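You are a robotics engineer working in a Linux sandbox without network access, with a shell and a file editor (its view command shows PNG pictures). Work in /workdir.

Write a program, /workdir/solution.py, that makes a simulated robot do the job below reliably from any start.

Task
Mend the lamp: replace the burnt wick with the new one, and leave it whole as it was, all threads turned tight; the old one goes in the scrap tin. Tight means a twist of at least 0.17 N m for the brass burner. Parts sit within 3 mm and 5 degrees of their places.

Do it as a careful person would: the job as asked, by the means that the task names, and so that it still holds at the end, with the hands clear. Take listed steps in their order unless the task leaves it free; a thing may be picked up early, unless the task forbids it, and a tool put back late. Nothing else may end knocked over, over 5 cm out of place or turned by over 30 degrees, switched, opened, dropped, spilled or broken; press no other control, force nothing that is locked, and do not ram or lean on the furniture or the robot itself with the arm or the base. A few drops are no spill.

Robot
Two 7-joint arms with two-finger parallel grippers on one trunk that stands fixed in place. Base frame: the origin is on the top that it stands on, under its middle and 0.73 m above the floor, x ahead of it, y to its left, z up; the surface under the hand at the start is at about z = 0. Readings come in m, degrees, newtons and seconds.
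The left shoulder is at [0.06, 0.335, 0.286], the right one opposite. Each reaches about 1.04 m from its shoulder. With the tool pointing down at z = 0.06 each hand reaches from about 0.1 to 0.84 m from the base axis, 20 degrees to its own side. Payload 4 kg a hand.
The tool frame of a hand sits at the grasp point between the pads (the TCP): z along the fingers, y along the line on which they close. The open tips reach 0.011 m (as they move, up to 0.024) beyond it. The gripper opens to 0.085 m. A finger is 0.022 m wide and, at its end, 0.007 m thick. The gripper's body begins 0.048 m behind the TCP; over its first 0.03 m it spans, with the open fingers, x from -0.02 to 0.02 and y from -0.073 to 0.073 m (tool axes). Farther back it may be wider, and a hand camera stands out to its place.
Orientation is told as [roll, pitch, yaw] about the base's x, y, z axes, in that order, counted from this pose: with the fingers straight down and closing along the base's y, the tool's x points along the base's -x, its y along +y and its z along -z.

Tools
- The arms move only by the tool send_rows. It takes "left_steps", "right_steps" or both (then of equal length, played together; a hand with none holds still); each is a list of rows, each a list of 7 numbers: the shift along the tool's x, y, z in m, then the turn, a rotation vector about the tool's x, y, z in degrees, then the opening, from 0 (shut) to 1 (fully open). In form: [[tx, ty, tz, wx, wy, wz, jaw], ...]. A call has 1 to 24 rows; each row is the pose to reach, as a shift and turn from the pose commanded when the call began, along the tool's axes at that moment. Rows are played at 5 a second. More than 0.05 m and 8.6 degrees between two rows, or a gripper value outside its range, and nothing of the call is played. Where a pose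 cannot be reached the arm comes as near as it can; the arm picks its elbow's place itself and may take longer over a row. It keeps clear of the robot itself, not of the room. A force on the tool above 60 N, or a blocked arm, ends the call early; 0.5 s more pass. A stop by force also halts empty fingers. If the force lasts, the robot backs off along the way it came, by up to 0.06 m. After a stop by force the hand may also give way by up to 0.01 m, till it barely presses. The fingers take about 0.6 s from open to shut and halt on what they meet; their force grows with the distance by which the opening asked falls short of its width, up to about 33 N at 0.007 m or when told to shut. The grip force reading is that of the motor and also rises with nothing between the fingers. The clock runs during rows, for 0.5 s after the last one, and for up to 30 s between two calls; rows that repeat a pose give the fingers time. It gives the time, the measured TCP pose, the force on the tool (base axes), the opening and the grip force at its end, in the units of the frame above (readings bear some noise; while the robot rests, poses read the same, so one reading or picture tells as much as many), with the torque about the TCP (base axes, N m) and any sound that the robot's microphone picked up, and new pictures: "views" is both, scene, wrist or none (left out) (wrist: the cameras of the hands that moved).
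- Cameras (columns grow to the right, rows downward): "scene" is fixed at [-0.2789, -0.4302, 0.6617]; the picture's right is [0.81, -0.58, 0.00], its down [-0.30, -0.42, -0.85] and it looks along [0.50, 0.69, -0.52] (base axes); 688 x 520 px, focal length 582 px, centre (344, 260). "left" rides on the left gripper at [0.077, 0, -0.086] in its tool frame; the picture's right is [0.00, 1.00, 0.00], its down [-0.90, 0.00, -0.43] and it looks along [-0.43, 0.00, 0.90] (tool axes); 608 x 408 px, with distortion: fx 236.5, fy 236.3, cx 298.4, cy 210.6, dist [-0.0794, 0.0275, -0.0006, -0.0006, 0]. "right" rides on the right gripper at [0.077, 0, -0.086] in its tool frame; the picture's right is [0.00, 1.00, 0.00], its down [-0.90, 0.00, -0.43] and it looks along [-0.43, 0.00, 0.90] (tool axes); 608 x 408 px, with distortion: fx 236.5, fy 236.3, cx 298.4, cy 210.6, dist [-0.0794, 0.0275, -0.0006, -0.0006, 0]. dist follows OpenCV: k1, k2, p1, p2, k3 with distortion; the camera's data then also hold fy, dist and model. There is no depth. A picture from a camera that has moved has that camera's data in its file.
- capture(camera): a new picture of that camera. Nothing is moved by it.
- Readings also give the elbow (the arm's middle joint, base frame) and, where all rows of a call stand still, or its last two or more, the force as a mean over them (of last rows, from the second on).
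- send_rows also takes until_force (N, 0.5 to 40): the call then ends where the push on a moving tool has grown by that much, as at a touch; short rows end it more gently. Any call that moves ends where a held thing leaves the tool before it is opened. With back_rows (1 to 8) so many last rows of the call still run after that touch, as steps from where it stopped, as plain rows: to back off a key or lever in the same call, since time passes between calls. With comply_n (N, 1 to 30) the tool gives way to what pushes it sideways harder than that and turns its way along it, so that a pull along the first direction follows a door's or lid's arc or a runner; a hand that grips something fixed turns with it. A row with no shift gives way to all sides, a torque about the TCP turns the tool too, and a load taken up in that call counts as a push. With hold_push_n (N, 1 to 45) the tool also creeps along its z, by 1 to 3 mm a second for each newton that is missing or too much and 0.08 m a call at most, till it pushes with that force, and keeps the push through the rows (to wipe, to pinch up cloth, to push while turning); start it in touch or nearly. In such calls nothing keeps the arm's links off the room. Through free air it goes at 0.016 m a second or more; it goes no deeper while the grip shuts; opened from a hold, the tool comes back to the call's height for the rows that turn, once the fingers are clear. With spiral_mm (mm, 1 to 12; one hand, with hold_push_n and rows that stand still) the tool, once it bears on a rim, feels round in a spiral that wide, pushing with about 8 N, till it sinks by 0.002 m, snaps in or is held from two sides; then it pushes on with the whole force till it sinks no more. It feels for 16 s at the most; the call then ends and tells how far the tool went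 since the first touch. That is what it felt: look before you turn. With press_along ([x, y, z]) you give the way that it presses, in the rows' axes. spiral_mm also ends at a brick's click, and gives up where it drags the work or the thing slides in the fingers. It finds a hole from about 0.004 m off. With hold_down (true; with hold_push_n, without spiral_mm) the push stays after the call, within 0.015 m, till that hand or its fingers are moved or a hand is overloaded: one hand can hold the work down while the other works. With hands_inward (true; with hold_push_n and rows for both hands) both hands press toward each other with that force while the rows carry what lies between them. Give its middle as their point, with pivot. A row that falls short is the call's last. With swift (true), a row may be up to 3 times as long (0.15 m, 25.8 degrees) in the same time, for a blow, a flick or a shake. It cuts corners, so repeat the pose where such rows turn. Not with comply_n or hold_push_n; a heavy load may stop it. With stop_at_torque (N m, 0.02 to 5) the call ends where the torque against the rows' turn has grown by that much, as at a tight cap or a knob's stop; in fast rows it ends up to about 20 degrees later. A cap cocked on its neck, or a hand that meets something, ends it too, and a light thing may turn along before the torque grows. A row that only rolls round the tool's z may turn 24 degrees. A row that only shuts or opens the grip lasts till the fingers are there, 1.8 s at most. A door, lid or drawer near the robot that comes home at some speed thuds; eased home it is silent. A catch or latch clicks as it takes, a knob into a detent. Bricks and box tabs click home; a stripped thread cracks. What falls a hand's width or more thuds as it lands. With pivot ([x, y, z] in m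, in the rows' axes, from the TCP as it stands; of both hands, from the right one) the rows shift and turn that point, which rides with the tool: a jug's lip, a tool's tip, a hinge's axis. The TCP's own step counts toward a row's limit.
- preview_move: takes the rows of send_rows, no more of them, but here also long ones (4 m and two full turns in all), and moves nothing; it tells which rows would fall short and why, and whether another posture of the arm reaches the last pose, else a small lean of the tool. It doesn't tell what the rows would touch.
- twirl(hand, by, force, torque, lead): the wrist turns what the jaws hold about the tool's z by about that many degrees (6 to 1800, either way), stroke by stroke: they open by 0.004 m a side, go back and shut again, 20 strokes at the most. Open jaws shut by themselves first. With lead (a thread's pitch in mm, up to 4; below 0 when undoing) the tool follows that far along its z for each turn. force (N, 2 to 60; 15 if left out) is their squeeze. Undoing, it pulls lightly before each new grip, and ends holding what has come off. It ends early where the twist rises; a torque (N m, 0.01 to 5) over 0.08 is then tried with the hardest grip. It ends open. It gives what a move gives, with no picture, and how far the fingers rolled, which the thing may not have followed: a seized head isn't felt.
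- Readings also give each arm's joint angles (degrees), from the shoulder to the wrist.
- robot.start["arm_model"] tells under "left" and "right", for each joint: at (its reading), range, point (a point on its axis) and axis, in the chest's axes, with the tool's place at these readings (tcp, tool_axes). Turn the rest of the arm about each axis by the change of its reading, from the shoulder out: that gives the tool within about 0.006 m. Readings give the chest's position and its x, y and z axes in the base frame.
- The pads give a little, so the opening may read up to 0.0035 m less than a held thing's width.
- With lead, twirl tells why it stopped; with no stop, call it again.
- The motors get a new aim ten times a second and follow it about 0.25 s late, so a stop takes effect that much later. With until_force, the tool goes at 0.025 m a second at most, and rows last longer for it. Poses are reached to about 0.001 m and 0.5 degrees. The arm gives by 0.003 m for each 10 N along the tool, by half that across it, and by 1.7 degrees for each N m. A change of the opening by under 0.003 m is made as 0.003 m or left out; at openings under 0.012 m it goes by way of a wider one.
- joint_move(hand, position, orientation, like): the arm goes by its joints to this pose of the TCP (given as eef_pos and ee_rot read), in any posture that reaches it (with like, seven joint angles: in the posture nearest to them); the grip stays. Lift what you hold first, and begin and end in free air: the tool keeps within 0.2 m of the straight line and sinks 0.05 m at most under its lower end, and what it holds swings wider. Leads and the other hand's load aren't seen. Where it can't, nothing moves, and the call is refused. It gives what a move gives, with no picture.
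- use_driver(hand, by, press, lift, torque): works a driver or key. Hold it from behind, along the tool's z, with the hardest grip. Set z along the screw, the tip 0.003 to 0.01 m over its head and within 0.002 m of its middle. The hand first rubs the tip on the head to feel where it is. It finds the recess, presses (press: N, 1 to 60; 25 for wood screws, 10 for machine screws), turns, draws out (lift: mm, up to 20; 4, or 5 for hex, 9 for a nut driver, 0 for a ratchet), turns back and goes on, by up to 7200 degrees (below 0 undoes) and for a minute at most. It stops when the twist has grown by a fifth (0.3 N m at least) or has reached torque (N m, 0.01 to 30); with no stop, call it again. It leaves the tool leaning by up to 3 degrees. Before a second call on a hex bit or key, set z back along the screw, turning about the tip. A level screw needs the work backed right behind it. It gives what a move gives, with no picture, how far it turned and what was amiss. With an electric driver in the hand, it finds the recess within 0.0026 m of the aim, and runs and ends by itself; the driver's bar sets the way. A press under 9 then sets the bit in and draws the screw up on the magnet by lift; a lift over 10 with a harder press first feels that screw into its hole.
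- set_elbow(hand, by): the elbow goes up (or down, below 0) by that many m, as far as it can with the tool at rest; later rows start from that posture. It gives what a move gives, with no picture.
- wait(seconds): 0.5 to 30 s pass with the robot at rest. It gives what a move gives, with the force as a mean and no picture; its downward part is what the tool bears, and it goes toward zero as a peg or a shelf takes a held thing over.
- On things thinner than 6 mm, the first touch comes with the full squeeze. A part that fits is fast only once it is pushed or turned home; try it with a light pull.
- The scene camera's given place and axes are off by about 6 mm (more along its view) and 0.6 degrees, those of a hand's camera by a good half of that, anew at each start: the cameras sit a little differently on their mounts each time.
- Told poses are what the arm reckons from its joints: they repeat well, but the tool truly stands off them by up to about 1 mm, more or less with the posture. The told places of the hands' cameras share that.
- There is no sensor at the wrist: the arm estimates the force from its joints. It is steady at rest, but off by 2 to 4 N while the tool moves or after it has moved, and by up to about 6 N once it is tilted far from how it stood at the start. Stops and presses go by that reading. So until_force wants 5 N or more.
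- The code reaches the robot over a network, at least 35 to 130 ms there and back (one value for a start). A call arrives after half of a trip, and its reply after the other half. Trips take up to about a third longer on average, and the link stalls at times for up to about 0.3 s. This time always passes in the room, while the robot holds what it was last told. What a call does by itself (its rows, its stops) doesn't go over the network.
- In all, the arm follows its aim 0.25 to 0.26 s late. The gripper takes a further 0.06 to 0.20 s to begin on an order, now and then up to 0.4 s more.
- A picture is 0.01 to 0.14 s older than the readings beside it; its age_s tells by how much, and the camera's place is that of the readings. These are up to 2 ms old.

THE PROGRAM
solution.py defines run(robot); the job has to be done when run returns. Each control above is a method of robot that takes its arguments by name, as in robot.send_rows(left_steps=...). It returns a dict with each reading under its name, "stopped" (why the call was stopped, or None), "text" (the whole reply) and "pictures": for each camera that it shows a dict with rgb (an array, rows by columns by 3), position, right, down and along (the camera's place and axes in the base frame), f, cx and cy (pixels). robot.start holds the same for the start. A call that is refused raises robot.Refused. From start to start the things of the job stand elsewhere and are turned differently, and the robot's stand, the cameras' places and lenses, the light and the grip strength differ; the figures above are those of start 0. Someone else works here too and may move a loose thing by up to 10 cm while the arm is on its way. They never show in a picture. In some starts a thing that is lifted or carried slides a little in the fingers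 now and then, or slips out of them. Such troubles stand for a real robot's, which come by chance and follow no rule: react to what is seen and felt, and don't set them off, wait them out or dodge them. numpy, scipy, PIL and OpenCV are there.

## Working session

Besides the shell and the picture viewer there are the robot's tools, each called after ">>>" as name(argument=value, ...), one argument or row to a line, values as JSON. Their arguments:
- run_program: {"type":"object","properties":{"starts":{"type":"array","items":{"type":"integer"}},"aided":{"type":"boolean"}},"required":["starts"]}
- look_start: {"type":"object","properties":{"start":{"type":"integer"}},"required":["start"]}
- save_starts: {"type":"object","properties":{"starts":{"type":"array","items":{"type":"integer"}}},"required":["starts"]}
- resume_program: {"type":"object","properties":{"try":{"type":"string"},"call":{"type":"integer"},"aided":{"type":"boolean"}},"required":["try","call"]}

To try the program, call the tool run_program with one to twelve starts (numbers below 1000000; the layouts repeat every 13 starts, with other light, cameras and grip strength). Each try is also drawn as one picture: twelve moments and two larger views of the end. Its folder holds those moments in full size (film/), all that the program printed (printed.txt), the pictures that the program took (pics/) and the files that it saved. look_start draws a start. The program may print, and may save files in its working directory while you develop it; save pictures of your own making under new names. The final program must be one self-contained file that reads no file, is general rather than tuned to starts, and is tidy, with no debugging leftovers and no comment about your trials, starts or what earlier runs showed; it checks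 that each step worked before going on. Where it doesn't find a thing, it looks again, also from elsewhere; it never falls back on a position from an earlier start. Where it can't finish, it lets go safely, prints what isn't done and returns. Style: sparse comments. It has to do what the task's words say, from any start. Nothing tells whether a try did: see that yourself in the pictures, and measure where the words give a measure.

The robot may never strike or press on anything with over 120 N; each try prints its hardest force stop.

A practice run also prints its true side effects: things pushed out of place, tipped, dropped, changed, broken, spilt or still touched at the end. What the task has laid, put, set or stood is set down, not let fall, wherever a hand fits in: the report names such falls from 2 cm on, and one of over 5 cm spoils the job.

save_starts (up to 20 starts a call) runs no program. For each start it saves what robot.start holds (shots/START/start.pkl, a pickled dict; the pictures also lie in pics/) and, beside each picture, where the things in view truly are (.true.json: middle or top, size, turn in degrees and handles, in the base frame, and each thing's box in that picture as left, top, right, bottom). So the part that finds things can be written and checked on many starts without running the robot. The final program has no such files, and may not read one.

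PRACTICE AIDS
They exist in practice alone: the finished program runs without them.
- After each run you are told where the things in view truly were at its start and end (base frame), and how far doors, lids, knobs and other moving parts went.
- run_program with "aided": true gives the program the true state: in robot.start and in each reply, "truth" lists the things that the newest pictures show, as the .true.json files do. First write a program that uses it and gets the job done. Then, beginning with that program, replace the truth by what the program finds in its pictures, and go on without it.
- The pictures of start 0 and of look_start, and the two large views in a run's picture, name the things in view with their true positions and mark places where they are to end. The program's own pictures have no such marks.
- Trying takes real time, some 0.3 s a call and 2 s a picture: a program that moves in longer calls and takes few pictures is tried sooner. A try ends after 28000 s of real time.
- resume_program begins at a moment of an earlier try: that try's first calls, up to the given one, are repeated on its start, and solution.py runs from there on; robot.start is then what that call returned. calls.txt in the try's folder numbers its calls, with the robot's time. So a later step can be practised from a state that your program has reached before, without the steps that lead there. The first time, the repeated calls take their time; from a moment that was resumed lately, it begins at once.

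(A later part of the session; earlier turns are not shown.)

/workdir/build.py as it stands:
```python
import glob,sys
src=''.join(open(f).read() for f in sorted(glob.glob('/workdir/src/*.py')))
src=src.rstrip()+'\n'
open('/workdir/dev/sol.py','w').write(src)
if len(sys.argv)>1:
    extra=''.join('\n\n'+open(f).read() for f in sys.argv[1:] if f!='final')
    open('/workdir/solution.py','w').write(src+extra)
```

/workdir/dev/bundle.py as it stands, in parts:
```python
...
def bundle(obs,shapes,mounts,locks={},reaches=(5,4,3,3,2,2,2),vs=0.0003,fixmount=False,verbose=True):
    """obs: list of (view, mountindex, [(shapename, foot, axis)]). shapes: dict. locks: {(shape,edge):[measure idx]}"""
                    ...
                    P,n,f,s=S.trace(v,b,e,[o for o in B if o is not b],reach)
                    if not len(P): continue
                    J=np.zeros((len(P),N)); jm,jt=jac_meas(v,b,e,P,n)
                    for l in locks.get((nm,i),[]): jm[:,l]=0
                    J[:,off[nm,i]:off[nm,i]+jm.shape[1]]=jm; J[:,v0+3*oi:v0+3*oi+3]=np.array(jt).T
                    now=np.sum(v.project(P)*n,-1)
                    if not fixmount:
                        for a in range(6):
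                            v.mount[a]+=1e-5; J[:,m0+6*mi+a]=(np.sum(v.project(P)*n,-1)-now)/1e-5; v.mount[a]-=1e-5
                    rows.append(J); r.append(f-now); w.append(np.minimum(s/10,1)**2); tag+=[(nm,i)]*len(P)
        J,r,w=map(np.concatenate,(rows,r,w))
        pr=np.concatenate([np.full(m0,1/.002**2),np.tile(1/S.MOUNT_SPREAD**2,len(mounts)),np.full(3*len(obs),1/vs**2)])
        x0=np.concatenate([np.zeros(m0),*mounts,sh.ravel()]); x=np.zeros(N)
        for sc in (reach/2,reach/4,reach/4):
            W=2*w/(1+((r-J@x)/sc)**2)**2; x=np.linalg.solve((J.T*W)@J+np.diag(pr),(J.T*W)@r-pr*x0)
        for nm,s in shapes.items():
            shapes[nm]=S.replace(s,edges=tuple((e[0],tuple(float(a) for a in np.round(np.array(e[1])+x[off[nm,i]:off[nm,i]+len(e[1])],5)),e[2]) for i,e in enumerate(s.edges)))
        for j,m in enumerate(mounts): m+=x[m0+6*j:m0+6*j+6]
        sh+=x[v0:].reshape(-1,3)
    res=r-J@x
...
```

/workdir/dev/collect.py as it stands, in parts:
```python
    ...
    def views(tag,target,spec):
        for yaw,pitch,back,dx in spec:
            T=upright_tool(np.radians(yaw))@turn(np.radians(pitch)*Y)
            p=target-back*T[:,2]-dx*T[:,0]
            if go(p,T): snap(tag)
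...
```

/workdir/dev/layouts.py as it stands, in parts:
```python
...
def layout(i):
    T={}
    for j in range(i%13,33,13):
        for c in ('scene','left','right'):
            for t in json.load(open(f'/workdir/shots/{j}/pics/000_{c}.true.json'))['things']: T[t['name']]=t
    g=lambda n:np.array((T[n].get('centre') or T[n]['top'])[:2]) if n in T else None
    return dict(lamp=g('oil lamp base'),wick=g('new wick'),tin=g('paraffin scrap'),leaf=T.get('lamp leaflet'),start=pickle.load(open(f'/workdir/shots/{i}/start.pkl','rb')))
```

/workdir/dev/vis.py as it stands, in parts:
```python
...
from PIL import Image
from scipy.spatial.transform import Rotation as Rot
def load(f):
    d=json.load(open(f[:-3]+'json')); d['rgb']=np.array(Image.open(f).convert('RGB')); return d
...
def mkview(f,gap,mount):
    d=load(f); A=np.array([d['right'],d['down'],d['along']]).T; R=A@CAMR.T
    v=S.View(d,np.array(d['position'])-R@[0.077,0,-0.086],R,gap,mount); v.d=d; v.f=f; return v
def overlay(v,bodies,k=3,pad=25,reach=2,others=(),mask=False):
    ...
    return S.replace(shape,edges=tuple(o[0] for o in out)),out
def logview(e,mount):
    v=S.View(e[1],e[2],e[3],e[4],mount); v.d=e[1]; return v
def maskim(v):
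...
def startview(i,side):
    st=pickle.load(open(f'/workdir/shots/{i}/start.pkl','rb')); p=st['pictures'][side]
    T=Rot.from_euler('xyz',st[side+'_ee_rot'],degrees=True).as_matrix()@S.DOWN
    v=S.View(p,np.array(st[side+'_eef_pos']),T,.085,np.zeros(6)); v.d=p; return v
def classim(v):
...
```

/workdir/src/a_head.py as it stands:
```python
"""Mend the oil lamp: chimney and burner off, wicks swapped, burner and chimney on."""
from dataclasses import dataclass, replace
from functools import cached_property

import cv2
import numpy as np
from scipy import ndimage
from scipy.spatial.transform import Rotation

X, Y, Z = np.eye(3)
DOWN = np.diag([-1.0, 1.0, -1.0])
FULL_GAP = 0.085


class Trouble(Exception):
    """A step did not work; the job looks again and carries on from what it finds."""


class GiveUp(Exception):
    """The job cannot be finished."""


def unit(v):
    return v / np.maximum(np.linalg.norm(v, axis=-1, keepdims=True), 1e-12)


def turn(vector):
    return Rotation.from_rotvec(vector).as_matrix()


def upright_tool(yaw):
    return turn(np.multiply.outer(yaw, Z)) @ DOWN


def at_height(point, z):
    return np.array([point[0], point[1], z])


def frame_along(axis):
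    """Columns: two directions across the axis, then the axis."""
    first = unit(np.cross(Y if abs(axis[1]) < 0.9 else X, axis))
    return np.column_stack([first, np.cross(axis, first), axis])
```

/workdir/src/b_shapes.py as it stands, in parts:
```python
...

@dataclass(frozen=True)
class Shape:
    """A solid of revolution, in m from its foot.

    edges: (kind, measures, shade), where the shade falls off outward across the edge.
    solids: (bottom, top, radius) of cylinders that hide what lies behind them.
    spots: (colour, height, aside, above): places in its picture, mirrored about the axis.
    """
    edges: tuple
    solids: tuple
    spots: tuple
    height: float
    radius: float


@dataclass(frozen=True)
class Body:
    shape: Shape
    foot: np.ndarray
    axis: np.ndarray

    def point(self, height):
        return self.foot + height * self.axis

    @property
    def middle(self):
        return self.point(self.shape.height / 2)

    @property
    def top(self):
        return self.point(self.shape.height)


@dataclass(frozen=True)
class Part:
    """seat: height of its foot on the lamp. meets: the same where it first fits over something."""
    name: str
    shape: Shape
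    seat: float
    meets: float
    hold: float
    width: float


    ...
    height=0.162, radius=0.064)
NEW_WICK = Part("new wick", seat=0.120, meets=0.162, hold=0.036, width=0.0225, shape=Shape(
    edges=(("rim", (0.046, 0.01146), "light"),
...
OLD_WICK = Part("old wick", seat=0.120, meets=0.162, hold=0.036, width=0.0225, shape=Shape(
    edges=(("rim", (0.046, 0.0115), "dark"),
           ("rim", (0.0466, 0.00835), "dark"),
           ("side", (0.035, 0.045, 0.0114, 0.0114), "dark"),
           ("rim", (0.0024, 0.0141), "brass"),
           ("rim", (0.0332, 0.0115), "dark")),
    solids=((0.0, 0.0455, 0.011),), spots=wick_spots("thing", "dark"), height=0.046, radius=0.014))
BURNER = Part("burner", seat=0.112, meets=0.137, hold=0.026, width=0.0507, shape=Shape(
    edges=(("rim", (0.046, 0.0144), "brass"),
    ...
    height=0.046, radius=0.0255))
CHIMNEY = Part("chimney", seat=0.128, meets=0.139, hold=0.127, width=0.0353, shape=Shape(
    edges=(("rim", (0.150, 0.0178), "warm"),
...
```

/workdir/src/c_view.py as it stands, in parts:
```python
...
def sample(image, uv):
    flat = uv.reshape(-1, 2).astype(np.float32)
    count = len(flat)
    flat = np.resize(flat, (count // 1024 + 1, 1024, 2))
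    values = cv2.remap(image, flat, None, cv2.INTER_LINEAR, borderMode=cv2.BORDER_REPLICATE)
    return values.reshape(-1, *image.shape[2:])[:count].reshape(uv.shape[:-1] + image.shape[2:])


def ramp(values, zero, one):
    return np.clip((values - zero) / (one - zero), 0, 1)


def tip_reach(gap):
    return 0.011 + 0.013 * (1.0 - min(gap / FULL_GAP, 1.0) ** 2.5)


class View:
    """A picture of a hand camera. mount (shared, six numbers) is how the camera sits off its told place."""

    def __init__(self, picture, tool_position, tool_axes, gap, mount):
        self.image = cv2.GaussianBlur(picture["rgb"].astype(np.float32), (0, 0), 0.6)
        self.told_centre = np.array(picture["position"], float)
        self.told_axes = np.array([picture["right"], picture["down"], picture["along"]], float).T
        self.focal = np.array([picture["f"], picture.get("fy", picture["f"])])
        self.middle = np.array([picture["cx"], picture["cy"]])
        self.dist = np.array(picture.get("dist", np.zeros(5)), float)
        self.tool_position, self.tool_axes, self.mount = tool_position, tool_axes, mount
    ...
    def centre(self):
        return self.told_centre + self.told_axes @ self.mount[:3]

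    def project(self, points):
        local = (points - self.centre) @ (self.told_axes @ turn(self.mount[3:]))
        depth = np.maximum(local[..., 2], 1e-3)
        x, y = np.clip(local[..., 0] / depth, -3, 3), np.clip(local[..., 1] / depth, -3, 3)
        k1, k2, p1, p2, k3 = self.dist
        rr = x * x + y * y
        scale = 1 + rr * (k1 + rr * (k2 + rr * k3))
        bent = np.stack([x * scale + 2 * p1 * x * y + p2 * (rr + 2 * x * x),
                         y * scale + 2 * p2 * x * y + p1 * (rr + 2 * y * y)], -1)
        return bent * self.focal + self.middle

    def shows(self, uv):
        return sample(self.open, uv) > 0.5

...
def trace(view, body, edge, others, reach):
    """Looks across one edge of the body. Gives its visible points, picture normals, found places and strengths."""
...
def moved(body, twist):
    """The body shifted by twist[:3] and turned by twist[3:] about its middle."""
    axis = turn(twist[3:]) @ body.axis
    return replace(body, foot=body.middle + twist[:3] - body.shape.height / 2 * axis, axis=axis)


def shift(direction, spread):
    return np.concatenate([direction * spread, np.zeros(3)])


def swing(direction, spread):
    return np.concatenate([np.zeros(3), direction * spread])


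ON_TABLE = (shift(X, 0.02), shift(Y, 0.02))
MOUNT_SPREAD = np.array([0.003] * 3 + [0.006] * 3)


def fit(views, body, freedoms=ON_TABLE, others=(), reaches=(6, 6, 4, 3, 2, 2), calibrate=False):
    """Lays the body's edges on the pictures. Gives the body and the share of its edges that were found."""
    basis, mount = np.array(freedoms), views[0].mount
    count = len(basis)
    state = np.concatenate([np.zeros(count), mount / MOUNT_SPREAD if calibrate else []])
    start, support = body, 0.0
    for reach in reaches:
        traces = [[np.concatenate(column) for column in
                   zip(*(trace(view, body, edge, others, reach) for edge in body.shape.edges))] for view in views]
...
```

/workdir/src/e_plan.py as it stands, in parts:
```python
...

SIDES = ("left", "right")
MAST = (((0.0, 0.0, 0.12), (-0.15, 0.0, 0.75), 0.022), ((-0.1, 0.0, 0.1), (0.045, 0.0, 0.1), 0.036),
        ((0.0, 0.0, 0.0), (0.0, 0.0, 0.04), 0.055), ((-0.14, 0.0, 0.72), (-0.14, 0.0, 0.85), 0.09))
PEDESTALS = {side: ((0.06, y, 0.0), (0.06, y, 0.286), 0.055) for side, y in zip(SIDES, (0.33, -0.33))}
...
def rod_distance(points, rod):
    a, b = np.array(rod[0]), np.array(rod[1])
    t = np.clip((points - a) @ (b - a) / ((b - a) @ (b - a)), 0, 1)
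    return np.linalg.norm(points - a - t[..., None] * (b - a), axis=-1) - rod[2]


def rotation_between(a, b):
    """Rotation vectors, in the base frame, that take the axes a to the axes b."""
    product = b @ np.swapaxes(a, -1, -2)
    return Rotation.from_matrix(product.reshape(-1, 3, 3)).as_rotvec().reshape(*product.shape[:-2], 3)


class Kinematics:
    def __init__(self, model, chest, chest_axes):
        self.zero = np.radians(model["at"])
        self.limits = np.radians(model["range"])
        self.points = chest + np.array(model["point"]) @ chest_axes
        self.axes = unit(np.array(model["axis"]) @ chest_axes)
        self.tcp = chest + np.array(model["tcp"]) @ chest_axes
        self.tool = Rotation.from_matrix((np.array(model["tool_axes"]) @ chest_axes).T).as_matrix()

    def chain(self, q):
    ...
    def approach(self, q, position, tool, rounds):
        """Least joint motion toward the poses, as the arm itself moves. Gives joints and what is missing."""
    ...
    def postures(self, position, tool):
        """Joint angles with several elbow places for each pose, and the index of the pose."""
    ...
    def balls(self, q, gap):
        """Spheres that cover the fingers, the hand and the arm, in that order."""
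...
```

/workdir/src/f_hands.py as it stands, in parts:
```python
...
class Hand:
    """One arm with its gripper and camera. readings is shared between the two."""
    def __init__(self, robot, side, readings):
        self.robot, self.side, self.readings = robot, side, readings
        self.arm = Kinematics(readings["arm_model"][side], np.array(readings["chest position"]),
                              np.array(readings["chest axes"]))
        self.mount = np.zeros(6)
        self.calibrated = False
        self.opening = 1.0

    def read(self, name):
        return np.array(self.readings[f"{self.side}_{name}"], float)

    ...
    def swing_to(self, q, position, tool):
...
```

```bash
cd /workdir && python3 - <<'EOF'
s=open('src/c_view.py').read()
s=s.replace('''class View:
    """A picture of a hand camera. mount (shared, six numbers) is how the camera sits off its told place."""
''','''class Mount:
    """How a hand's camera sits off its told place (shift, turn), and how well that is known."""
    SPREAD = np.array([0.003] * 3 + [0.006] * 3)

    def __init__(self):
        self.offset, self.certainty, self.checks = np.zeros(6), np.eye(6), 0


class View:
    """A picture of a hand's camera."""
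''')
s=s.replace("self.mount[:3]","self.mount.offset[:3]").replace("self.mount[3:]","self.mount.offset[3:]")
s=s.replace('''MOUNT_SPREAD = np.array([0.003] * 3 + [0.006] * 3)
''','''STANDING = (*ON_TABLE, shift(Z, 0.0004), swing(X, 0.005), swing(Y, 0.005))
''')
a=s.index("def fit(")
s=s[:a]+'''def fit(views, body, freedoms=STANDING, others=(), reaches=(8, 8, 6, 4, 3, 2, 2), calibrate=False):
    """Lays the body's edges on the pictures. Gives the body and the share of its edges that were found."""
    basis, mount = np.array(freedoms), views[0].mount
    count, start, offset = len(basis), body, mount.offset
    prior = block_diag(np.eye(count), mount.certainty) if calibrate else np.eye(count)
    state = np.zeros(len(prior))
    for reach in reaches:
        traces = [[np.concatenate(column) for column in
                   zip(*(trace(view, body, edge, others, reach) for edge in body.shape.edges))] for view in views]
        found, strength = (np.concatenate([t[k] for t in traces]) for k in (2, 3))
        if len(found) < 30:
            mount.offset = offset
            return start, 0.0

        def predict(change):
            twist = change[:count] @ basis
            if calibrate:
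                mount.offset = offset + (state + change)[count:] * Mount.SPREAD
            places = [t[0] + twist[:3] + np.cross(twist[3:], t[0] - body.middle) for t in traces]
            return np.concatenate([np.sum(view.project(p) * t[1], -1) for view, p, t in zip(views, places, traces)])

        now = predict(np.zeros(len(state)))
        slopes = np.column_stack([(predict(step) - now) / 1e-3 for step in 1e-3 * np.eye(len(state))])
        change = np.zeros(len(state))
        for scale in (reach / 2, reach / 4, reach / 4):
            error = found - now - slopes @ change
            weight = 0.5 * np.minimum(strength / 10, 1) ** 2 / (1 + (error / scale) ** 2) ** 2
            square = (slopes.T * weight) @ slopes + prior
            change = np.linalg.solve(square, (slopes.T * weight) @ (found - now) - prior @ state)
        support = np.mean((np.abs(found - predict(change)) < 1.0) & (strength > 2.5))
        state = state + change
        body = moved(start, state[:count] @ basis)
    if calibrate and support > SUPPORT:
        mount.certainty = np.linalg.inv(np.linalg.inv(square)[count:, count:])
        mount.checks += 1
    else:
        mount.offset = offset
    return body, support


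'''
s=s.replace("ON_TABLE = (shift","SUPPORT = 0.45\nON_TABLE = (shift")
open('src/c_view.py','w').write(s)
s=open('src/a_head.py').read()
s=s.replace("from scipy.spatial","from scipy.linalg import block_diag\nfrom scipy.spatial")
s=s.replace('''def at_height(point, z):
    return np.array([point[0], point[1], z])
''','''def at_height(points, z):
    return points * (X + Y) + np.multiply.outer(z, Z)


def apart(a, b):
    """The distance as seen from above."""
    return np.linalg.norm((a - b)[..., :2], axis=-1)


def rotation_between(a, b):
    """Rotation vectors, in the base frame, that take the axes a to the axes b."""
    product = b @ np.swapaxes(a, -1, -2)
    return Rotation.from_matrix(product.reshape(-1, 3, 3)).as_rotvec().reshape(*product.shape[:-2], 3)


def righting(axis):
    """The least rotation that stands this axis up."""
    return turn(unit(np.cross(axis, Z)) * np.arccos(np.clip(axis[2], -1, 1)))
''')
s=s.replace('''def turn(vector):
    return Rotation.from_rotvec(vector).as_matrix()
''','''def turn(vectors):
    return Rotation.from_rotvec(np.reshape(vectors, (-1, 3))).as_matrix().reshape(*np.shape(vectors), 3)
''')
open('src/a_head.py','w').write(s)
EOF
cat > src/d_find.py <<'EOF'
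# ---------------------------------------------------------------- finding things

AREA = np.array([(-0.3, -0.6, 0.0), (0.66, 0.6, 0.0)])
TIN_SPOTS = [(colour, x * i, y * j) for i in (1, -1) for j in (1, -1) for colour, x, y in (
    ("pale", 0.05, 0.035), ("pale", 0.052, 0.01), ("pale", 0.02, 0.037), ("pale", 0.01, 0.01),
    ("table", 0.073, 0.025), ("table", 0.015, 0.058), ("table", 0.045, 0.058))]


def grid(low, high, step):
    return np.stack(np.meshgrid(*(np.arange(a, b + step / 2, step) for a, b in zip(low, high)), indexing="ij"), -1)


def round_spots(shape, axis):
    """Colours of a shape's spots, and a function that places them for middles and an eye."""
    spots = [(colour, height, side * aside, above) for colour, height, aside, above in shape.spots for side in (1, -1)]
    measures = np.array([spot[1:] for spot in spots]) - (shape.height / 2, 0, 0)

    def places(middles, eye):
        sight = unit(middles - eye)
        aside = unit(np.cross(sight, axis))
        return middles[:, None] + measures @ np.stack([axis + 0 * aside, aside, np.cross(aside, sight)], 1)

    return [spot[0] for spot in spots], places


def tin_spots(heading):
    offsets = np.array([(x, y, 0) for _, x, y in TIN_SPOTS]) @ turn(heading * Z).T
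    return [spot[0] for spot in TIN_SPOTS], lambda middles, eye: middles[:, None] + offsets


def likeness(view, spots, middles):
    """For each middle: how well the picture shows the thing there, and how much bare table it shows instead."""
    colours, places = spots
    uv = view.project(places(middles, view.centre))
    shown = view.shows(uv)
    inner = np.array([colour not in ("table", "clear") for colour in colours])
    match = np.stack([sample(view.colours[colour], uv[:, k]) for k, colour in enumerate(colours)], 1) * shown
    bare = sample(view.colours["clear"], uv[:, inner]) * shown[:, inner]
    return match[:, inner].mean(1) ** 2 * (0.2 + 0.8 * match[:, ~inner].mean(1)), bare.mean(1)


def search(views, spots, middles, allowed):
    """The best of a grid of middles, judged by the two pictures that show it best. Gives its score and place."""
    scores, doubts = np.zeros((2, len(views), *allowed.shape))
    for k, view in enumerate(views):
        uv = view.project(middles)
        worth = allowed & view.shows(uv)
        doubts[k] = worth * sample(view.colours["clear"], uv)
        worth &= sample(cv2.erode(view.colours["clear"], np.ones((5, 5))), uv) < 0.5
        scores[k][worth], doubts[k][worth] = likeness(view, spots, middles[worth])
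    total = (np.sort(ndimage.maximum_filter(scores, (1, 3, 3)), 0)[-2:].mean(0) + 0.05 * scores.mean(0)) * allowed
    total *= ramp(ndimage.minimum_filter(doubts, (1, 3, 3)).max(0), 0.9, 0.6)
    best = np.unravel_index(np.argmax(total), total.shape)
    return total[best], middles[best]


class Ground:
    """What the pictures show of the table top and of the space above it."""
    CORNER, FAR, CELL = np.array([-0.4, -0.7, 0.0]), np.array([0.75, 0.7, 0.36]), 0.01

    def __init__(self):
        self.points = grid(self.CORNER, self.FAR, self.CELL)
        self.empty, self.covered = np.zeros((2, *self.points.shape[:3]), bool)
        self.top = np.zeros(self.points.shape[:2], bool)
        self.room = self.margin = self.nearness = None

    def add(self, view):
        uv = view.project(self.points)
        shown = view.shows(uv)
        table = shown & (sample(view.colours["table"], uv) > 0.6)
        self.top |= table[..., 0]
        self.empty |= table | shown & (sample(cv2.medianBlur(view.colours["floor"], 5), uv) > 0.5)
        self.covered |= shown

    def settle(self, posts):
        """Works out the distances to all that is neither one of these posts nor the robot."""
        full, top = self.covered & ~self.empty & (self.points[..., 2] < 0.29), self.top.copy()
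        for x, y, radius, height in posts:
            distance = apart(self.points[:, :, 0], np.array([x, y, 0]))
            self.empty |= (distance < radius + 0.03)[..., None] & (self.points[..., 2] < height + 0.06)
            top |= distance < radius + 0.02
        for rod in (*MAST, *PEDESTALS.values()):
            self.empty |= rod_distance(self.points, rod) < 0.035
        full = ndimage.binary_opening(full & ~self.empty, np.ones((2, 2, 2)))
        self.top = top
        self.room = ndimage.distance_transform_edt(~full) * self.CELL
        self.margin = ndimage.distance_transform_edt(np.pad(top, 1))[1:-1, 1:-1] * self.CELL

    def cells(self, points):
        index = np.rint((points - self.CORNER) / self.CELL).astype(int)
        return tuple(np.moveaxis(np.clip(index, 0, np.array(self.empty.shape) - 1), -1, 0))

    def distance(self, points):
        return self.room[self.cells(points)] + np.maximum(points[..., 2] - self.FAR[2], 0)

    def free_radius(self, points):
        return self.margin[self.cells(points)[:2]]

    def over_table(self, points):
        """Whether table was seen round these places."""
        return ndimage.uniform_filter(self.top.astype(float), 17)[self.cells(points)[:2]] > 0.25


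EOF
cat > src/e_plan.py.new <<'EOF'
EOF
rm src/e_plan.py.new
python3 - <<'EOF'
s=open('/workdir/src/e_plan.py').read()
a=s.index("def rotation_between"); b=s.index("class Kinematics")
s=s[:a]+s[b:]
a=s.index("@dataclass\nclass Room")
s=s[:a]+'''@dataclass
class Room:
    """What an arm has to keep clear of: posts (x, y, radius, top), rods (its own pedestal first) and the rest."""
    posts: list
    rods: list
    ground: Ground

    def distance(self, centres, tcp, width=0.0):
        """Posts right under the hand are the ones it works on, and do not count."""
        result = self.ground.distance(centres) - width
        for x, y, radius, top in self.posts:
            out, up = np.hypot(centres[..., 0] - x, centres[..., 1] - y) - radius - width, centres[..., 2] - top
            distance = np.where((out > 0) & (up > 0), np.hypot(out, up), np.maximum(out, up))
            distance[np.hypot(tcp[:, 0] - x, tcp[:, 1] - y) < 0.012] = 1.0
            result = np.minimum(result, distance)
        return result


def lack(clearance, wanted):
    return np.maximum(1 - clearance / wanted, 0) ** 2


def posture_cost(arm, room, q, gap, load=None):
    """0 for an easy posture with room to spare, 1 and more where it touches or jams.

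    load: the held part's foot in the tool's frame, and its radius.
    """
    centres, radii, tcp, tool = arm.balls(q, gap)
    table = (centres[:, 4:, 2] - radii[4:]).min(1)
    robot = np.min([(rod_distance(centres, rod) - radii).min(1) for rod in room.rods[1:]], 0)
    robot = np.minimum(robot, (rod_distance(centres, room.rods[0]) - radii)[:, :-7].min(1))
    things = (room.distance(centres, tcp) - radii).min(1)
    if load is not None:
        foot = tcp + (tool @ load[0][..., None])[..., 0]
        things = np.minimum(things, 1.6 * room.distance(foot[:, None], tcp, load[1])[:, 0])
        robot = np.minimum(robot, np.min([rod_distance(foot, rod) for rod in room.rods], 0) - load[1])
    joints = np.minimum(q - arm.limits[:, 0], arm.limits[:, 1] - q).min(1)
    elbow = centres[:, -4]
    return (1.5 * lack(things, 0.03) + lack(table, 0.02) + lack(robot - 0.005, 0.04) + 0.5 * lack(joints, 0.3)
            + np.maximum(0.45 - elbow[:, 2], 0) * 3 + np.maximum(np.abs(elbow[:, 1]) - 0.45, 0) * 5
            + np.maximum(-elbow[:, 0] - 0.08, 0) * 5)


def route_cost(arm, room, q, positions, tools, gap, load=None):
    """Follows routes (candidate, stop, ...) from the joints q. Gives each one's worst cost and last joints."""
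    worst = np.zeros(len(q))
    for k in range(1, positions.shape[1]):
        way, rotation = positions[:, k] - positions[:, k - 1], rotation_between(tools[:, k - 1], tools[:, k])
        count = int(max(np.linalg.norm(way, axis=1).max() / 0.05, np.linalg.norm(rotation, axis=1).max() / 0.35)) + 1
        for share in np.arange(1, count + 1) / count:
            q, missing = arm.approach(q, positions[:, k - 1] + share * way, turn(share * rotation) @ tools[:, k - 1], 2)
            worst = np.maximum(worst, posture_cost(arm, room, q, gap, load) + np.maximum(missing - 0.001, 0) * 300)
    return worst, q


def swing_cost(arm, room, start, q):
    """The cost of going by the joints from start to each of q."""
    shares = np.linspace(0.1, 1.0, 10)[:, None, None]
    between = (start + shares * (q - start)).reshape(-1, 7)
    return posture_cost(arm, room, between, FULL_GAP).reshape(len(shares), -1).max(0)


def pairs(*counts):
    return [index.ravel() for index in np.indices(counts)]


def grips(part, body, pitches):
    """Tool axes and TCP places that hold the part, and what speaks against each."""
    if body.axis[2] > 0.7:
        yaw, pitch = pairs(24, len(pitches))
        pitch = np.radians(pitches)[pitch]
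        tools = righting(body.axis).T @ upright_tool(yaw * np.pi / 12) @ turn(np.outer(pitch, Y))
        return tools, np.tile(body.point(part.hold), (len(tools), 1)), 0.5 * np.abs(pitch)
    leans = np.radians([0, 20, -20] if part is OLD_WICK else [20, 28, 36, 44])
    flip, lean = pairs(2, len(leans))
    lean, along = leans[lean], unit(at_height(body.axis, 0))
    tools = turn(np.outer(lean, np.cross(Z, along))) @ upright_tool(np.arctan2(along[1], along[0]) + flip * np.pi)
    centre = body.point(part.lying_hold)
    low = tip_reach(part.width) * np.cos(lean) + 0.011 * np.abs(np.sin(lean)) + 0.002
    back = np.maximum(low - centre[2], 0) / np.cos(lean)
    return tools, centre - back[:, None] * tools[..., 2], 0.3 * np.abs(lean - leans.mean())


def carries(body, tcps, tools, ends, from_lamp, to_lamp):
    """Routes that take the held body to one of the bodies in ends.

    Gives for each its grip's index, its end's index, its stops, their tool axes and what speaks against it.
    """
    yaws = np.radians([0, 40, -40, 85, -85, 135, -135])
    detours = np.array([(0, 0), (0.08, 0), (-0.08, 0), (0.17, 0), (-0.17, 0), (0, 1)])
    grip, end, yaw, detour = pairs(len(tcps), len(ends), len(yaws), len(detours))
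    start, (aside, high) = tcps[grip], detours[detour].T
    change = turn(np.outer(yaws[yaw], Z)) @ (righting(body.axis) if ends[0].axis[2] > 0.7 else np.eye(3))
    last = np.array([e.middle for e in ends])[end] + (change @ (start - body.middle)[..., None])[..., 0]
    last_tool = change @ tools[grip]
    hang = np.linalg.norm(start - body.foot, axis=1)
    first = at_height(start, hang + (OVER_LAMP if from_lamp else OVER_TABLE))
    hover = at_height(last, hang + (OVER_LAMP if to_lamp else OVER_TABLE))
    before = hover - to_lamp * LOOK_BACK * unit(at_height(last_tool[..., 0], 0))
    via = (first + before) / 2 + aside[:, None] * unit(np.cross(Z, before - first))
    via[:, 2] += high * (hang + OVER_LAMP - via[:, 2])

    def shoulder(point):
        return point + np.minimum(apart(via, point) / 2, 0.08)[:, None] * unit(at_height(via - point, 0))

    stops = np.stack([start, first, shoulder(first), via, shoulder(before), before, hover, last, at_height(last, TRAVEL)], 1)
    shares = np.array([0, 0, 0.15, 0.5, 0.85, 1, 1, 1, 1])
    axes = turn(shares[:, None] * rotation_between(tools[grip], last_tool)[:, None]) @ tools[grip][:, None]
    length = np.linalg.norm(np.diff(stops[:, 1:6], axis=1), axis=2).sum(1)
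    return grip, end, stops, axes, 0.5 * length + 0.03 * np.abs(yaws[yaw]) + 0.05 * high


'''
s=s.replace('''SIDES = ("left", "right")
''','''SIDES = ("left", "right")
TRAVEL, OVER_LAMP, OVER_TABLE, LOOK_BACK = 0.36, 0.187, 0.06, 0.042
''')
open('/workdir/src/e_plan.py','w').write(s)
s=open('/workdir/src/b_shapes.py').read()
s=s.replace("    hold: float\n","    hold: float\n    lying_hold: float\n")
s=s.replace("hold=0.036, width","hold=0.036, lying_hold=0.03, width").replace("hold=0.026, width","hold=0.026, lying_hold=0.02, width").replace("hold=0.127, width","hold=0.127, lying_hold=0.115, width")
open('/workdir/src/b_shapes.py','w').write(s)
s=open('/workdir/src/f_hands.py').read()
s=s.replace('''        self.mount = np.zeros(6)
        self.calibrated = False
''','''        self.mount = Mount()
''')
open('/workdir/src/f_hands.py','w').write(s)
s=open('/workdir/dev/vis.py').read()
s=s.replace("def logview(e,mount):\n","def M(m):\n    if isinstance(m,S.Mount): return m\n    o=S.Mount(); o.offset=m; return o\ndef logview(e,mount):\n    mount=M(mount)\n").replace("T,.085,np.zeros(6))","T,.085,S.Mount())").replace("R,gap,mount); v.d","R,gap,M(mount)); v.d")
open('/workdir/dev/vis.py','w').write(s)
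s=open('/workdir/dev/bundle.py').read()
s=s.replace("v.mount[a]","v.mount.offset[a]").replace("S.MOUNT_SPREAD","S.Mount.SPREAD")
open('/workdir/dev/bundle.py','w').write(s)
EOF
cat > dev/survey.py <<'EOF'
def run(robot):
    import pickle
    rd=dict(robot.start); H={s:Hand(robot,s,rd) for s in SIDES}; log=[]
    g=Ground(); g.settle([]); g.room[:]=1
    def snap(h,tag,p=None):
        p=p or robot.capture(camera=h.side)['pictures'][h.side]; log.append((tag,p,h.position,h.tool,h.gap,h.side,h.joints))
    def go(h,p,yaw):
        o=[x for x in H.values() if x is not h][0]
        pts,_,tcp,_=o.arm.chain(o.joints[None]); pts=pts[0]
        room=Room([],[PEDESTALS[h.side],PEDESTALS[o.side],*MAST,(pts[1],pts[3],.06),(pts[3],pts[5],.055),(pts[5],tcp[0],.08)],g)
        p=np.array(p); T=upright_tool(np.radians(yaw)); q,_=h.arm.postures(p[None],T[None])
        if not len(q): print('no ik',p,yaw); return False
        c=swing_cost(h.arm,room,h.joints,q)+0.05*np.abs(q-h.joints).max(1); k=np.argmin(c); t=rd['clock']
        ok=h.swing_to(q[k],p,T); print(h.side,p,yaw,ok,c[k].round(2),'dt',round(rd['clock']-t,1),np.degrees(h.joints).round(0)); return ok
    for h in H.values(): snap(h,'start',rd['pictures'][h.side])
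    for h,s in zip(H.values(),(1,-1)):
        go(h,(.4,.37*s,.58),0); snap(h,'park')
    for h,s in zip(H.values(),(1,-1)):
        for p,yaw in (((.22,.16*s,.42),0),((.19,.14*s,.42),90*s),((.28,.1*s,.42),150*s)):
            if go(h,p,yaw): snap(h,'survey')
        go(h,(.4,.37*s,.58),0)
    pickle.dump(log,open('log.pkl','wb'))
EOF
python3 build.py dev/survey.py; cat > dev/t4.py <<'EOF'
from vis import *
from layouts import layout
st=layout(0)['start']
for side,s in (('left',1),('right',-1)):
    arm=S.Kinematics(st['arm_model'][side],np.array(st['chest position']),np.array(st['chest axes']))
    for p in ((.4,.37*s,.58),(.22,.16*s,.42),(.28,.1*s,.42)):
        for yaw in (0,90,150,-90,-150):
            q,_=arm.postures(np.array([p]),S.upright_tool(np.radians([yaw*s]))); print(side,p,yaw*s,len(q),np.degrees(q[len(q)//2]).round(0) if len(q) else '')
EOF
python3 dev/t4.py
```

```text
left (0.4, 0.37, 0.58) 0 0 
left (0.4, 0.37, 0.58) 90 0 
left (0.4, 0.37, 0.58) 150 0 
left (0.4, 0.37, 0.58) -90 0 
left (0.4, 0.37, 0.58) -150 0 
left (0.22, 0.16, 0.42) 0 7 [ 46. -11.  -0.  95.  -0.  96. 134.]
left (0.22, 0.16, 0.42) 90 7 [ 46. -11.  -0.  95.  -0.  96.  44.]
left (0.22, 0.16, 0.42) 150 7 [ 46. -11.  -0.  95.  -0.  96. -16.]
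left (0.22, 0.16, 0.42) -90 7 [  46.  -11.   -0.   95.   -0.   96. -136.]
left (0.22, 0.16, 0.42) -150 7 [ 46. -11.  -0.  95.  -0.  96. -76.]
left (0.28, 0.1, 0.42) 0 7 [ 46.   1.  -0.  85.   0.  94. 134.]
left (0.28, 0.1, 0.42) 90 7 [46.  1. -0. 85.  0. 94. 44.]
left (0.28, 0.1, 0.42) 150 7 [ 46.   1.  -0.  85.   0.  94. -16.]
left (0.28, 0.1, 0.42) -90 7 [  46.    1.   -0.   85.    0.   94. -136.]
left (0.28, 0.1, 0.42) -150 7 [ 46.   1.  -0.  85.   0.  94. -76.]
right (0.4, -0.37, 0.58) 0 0 
right (0.4, -0.37, 0.58) -90 0 
right (0.4, -0.37, 0.58) -150 0 
right (0.4, -0.37, 0.58) 90 0 
right (0.4, -0.37, 0.58) 150 0 
right (0.22, -0.16, 0.42) 0 7 [ 47. -11.   0.  95.   0.  96. 133.]
right (0.22, -0.16, 0.42) -90 7 [ 47. -11.   0.  95.   0.  96.  43.]
right (0.22, -0.16, 0.42) -150 7 [ 47. -11.   0.  95.   0.  96. -17.]
right (0.22, -0.16, 0.42) 90 7 [  47.  -11.    0.   95.    0.   96. -137.]
right (0.22, -0.16, 0.42) 150 7 [ 47. -11.   0.  95.   0.  96. -77.]
right (0.28, -0.1, 0.42) 0 7 [ 46.   1.  -0.  85.   0.  94. 134.]
right (0.28, -0.1, 0.42) -90 7 [46.  1. -0. 85.  0. 94. 44.]
right (0.28, -0.1, 0.42) -150 7 [ 46.   1.  -0.  85.   0.  94. -16.]
right (0.28, -0.1, 0.42) 90 7 [  46.    1.   -0.   85.    0.   94. -136.]
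right (0.28, -0.1, 0.42) 150 7 [ 46.   1.  -0.  85.   0.  94. -76.]
```

```bash
cd /workdir && python3 - <<'EOF'
s=open('src/e_plan.py').read()
s=s.replace("TRAVEL, OVER_LAMP","PARKED = np.radians([-8, -15, 0, 65, 0, 105, 0])\nTRAVEL, OVER_LAMP")
open('src/e_plan.py','w').write(s)
s=open('dev/survey.py').read()
s=s.replace("    for h in H.values(): snap","""    def park(h):
        _,_,p,T=h.arm.chain(PARKED[None]); t=rd['clock']; print('park',h.swing_to(PARKED,p[0],T[0]),h.position,round(rd['clock']-t,1),np.degrees(h.joints).round(0))
    for h in H.values(): snap""")
s=s.replace("go(h,(.4,.37*s,.58),0)","park(h)")
open('dev/survey.py','w').write(s)
EOF
python3 build.py dev/survey.py
```

```text
(no output)
```

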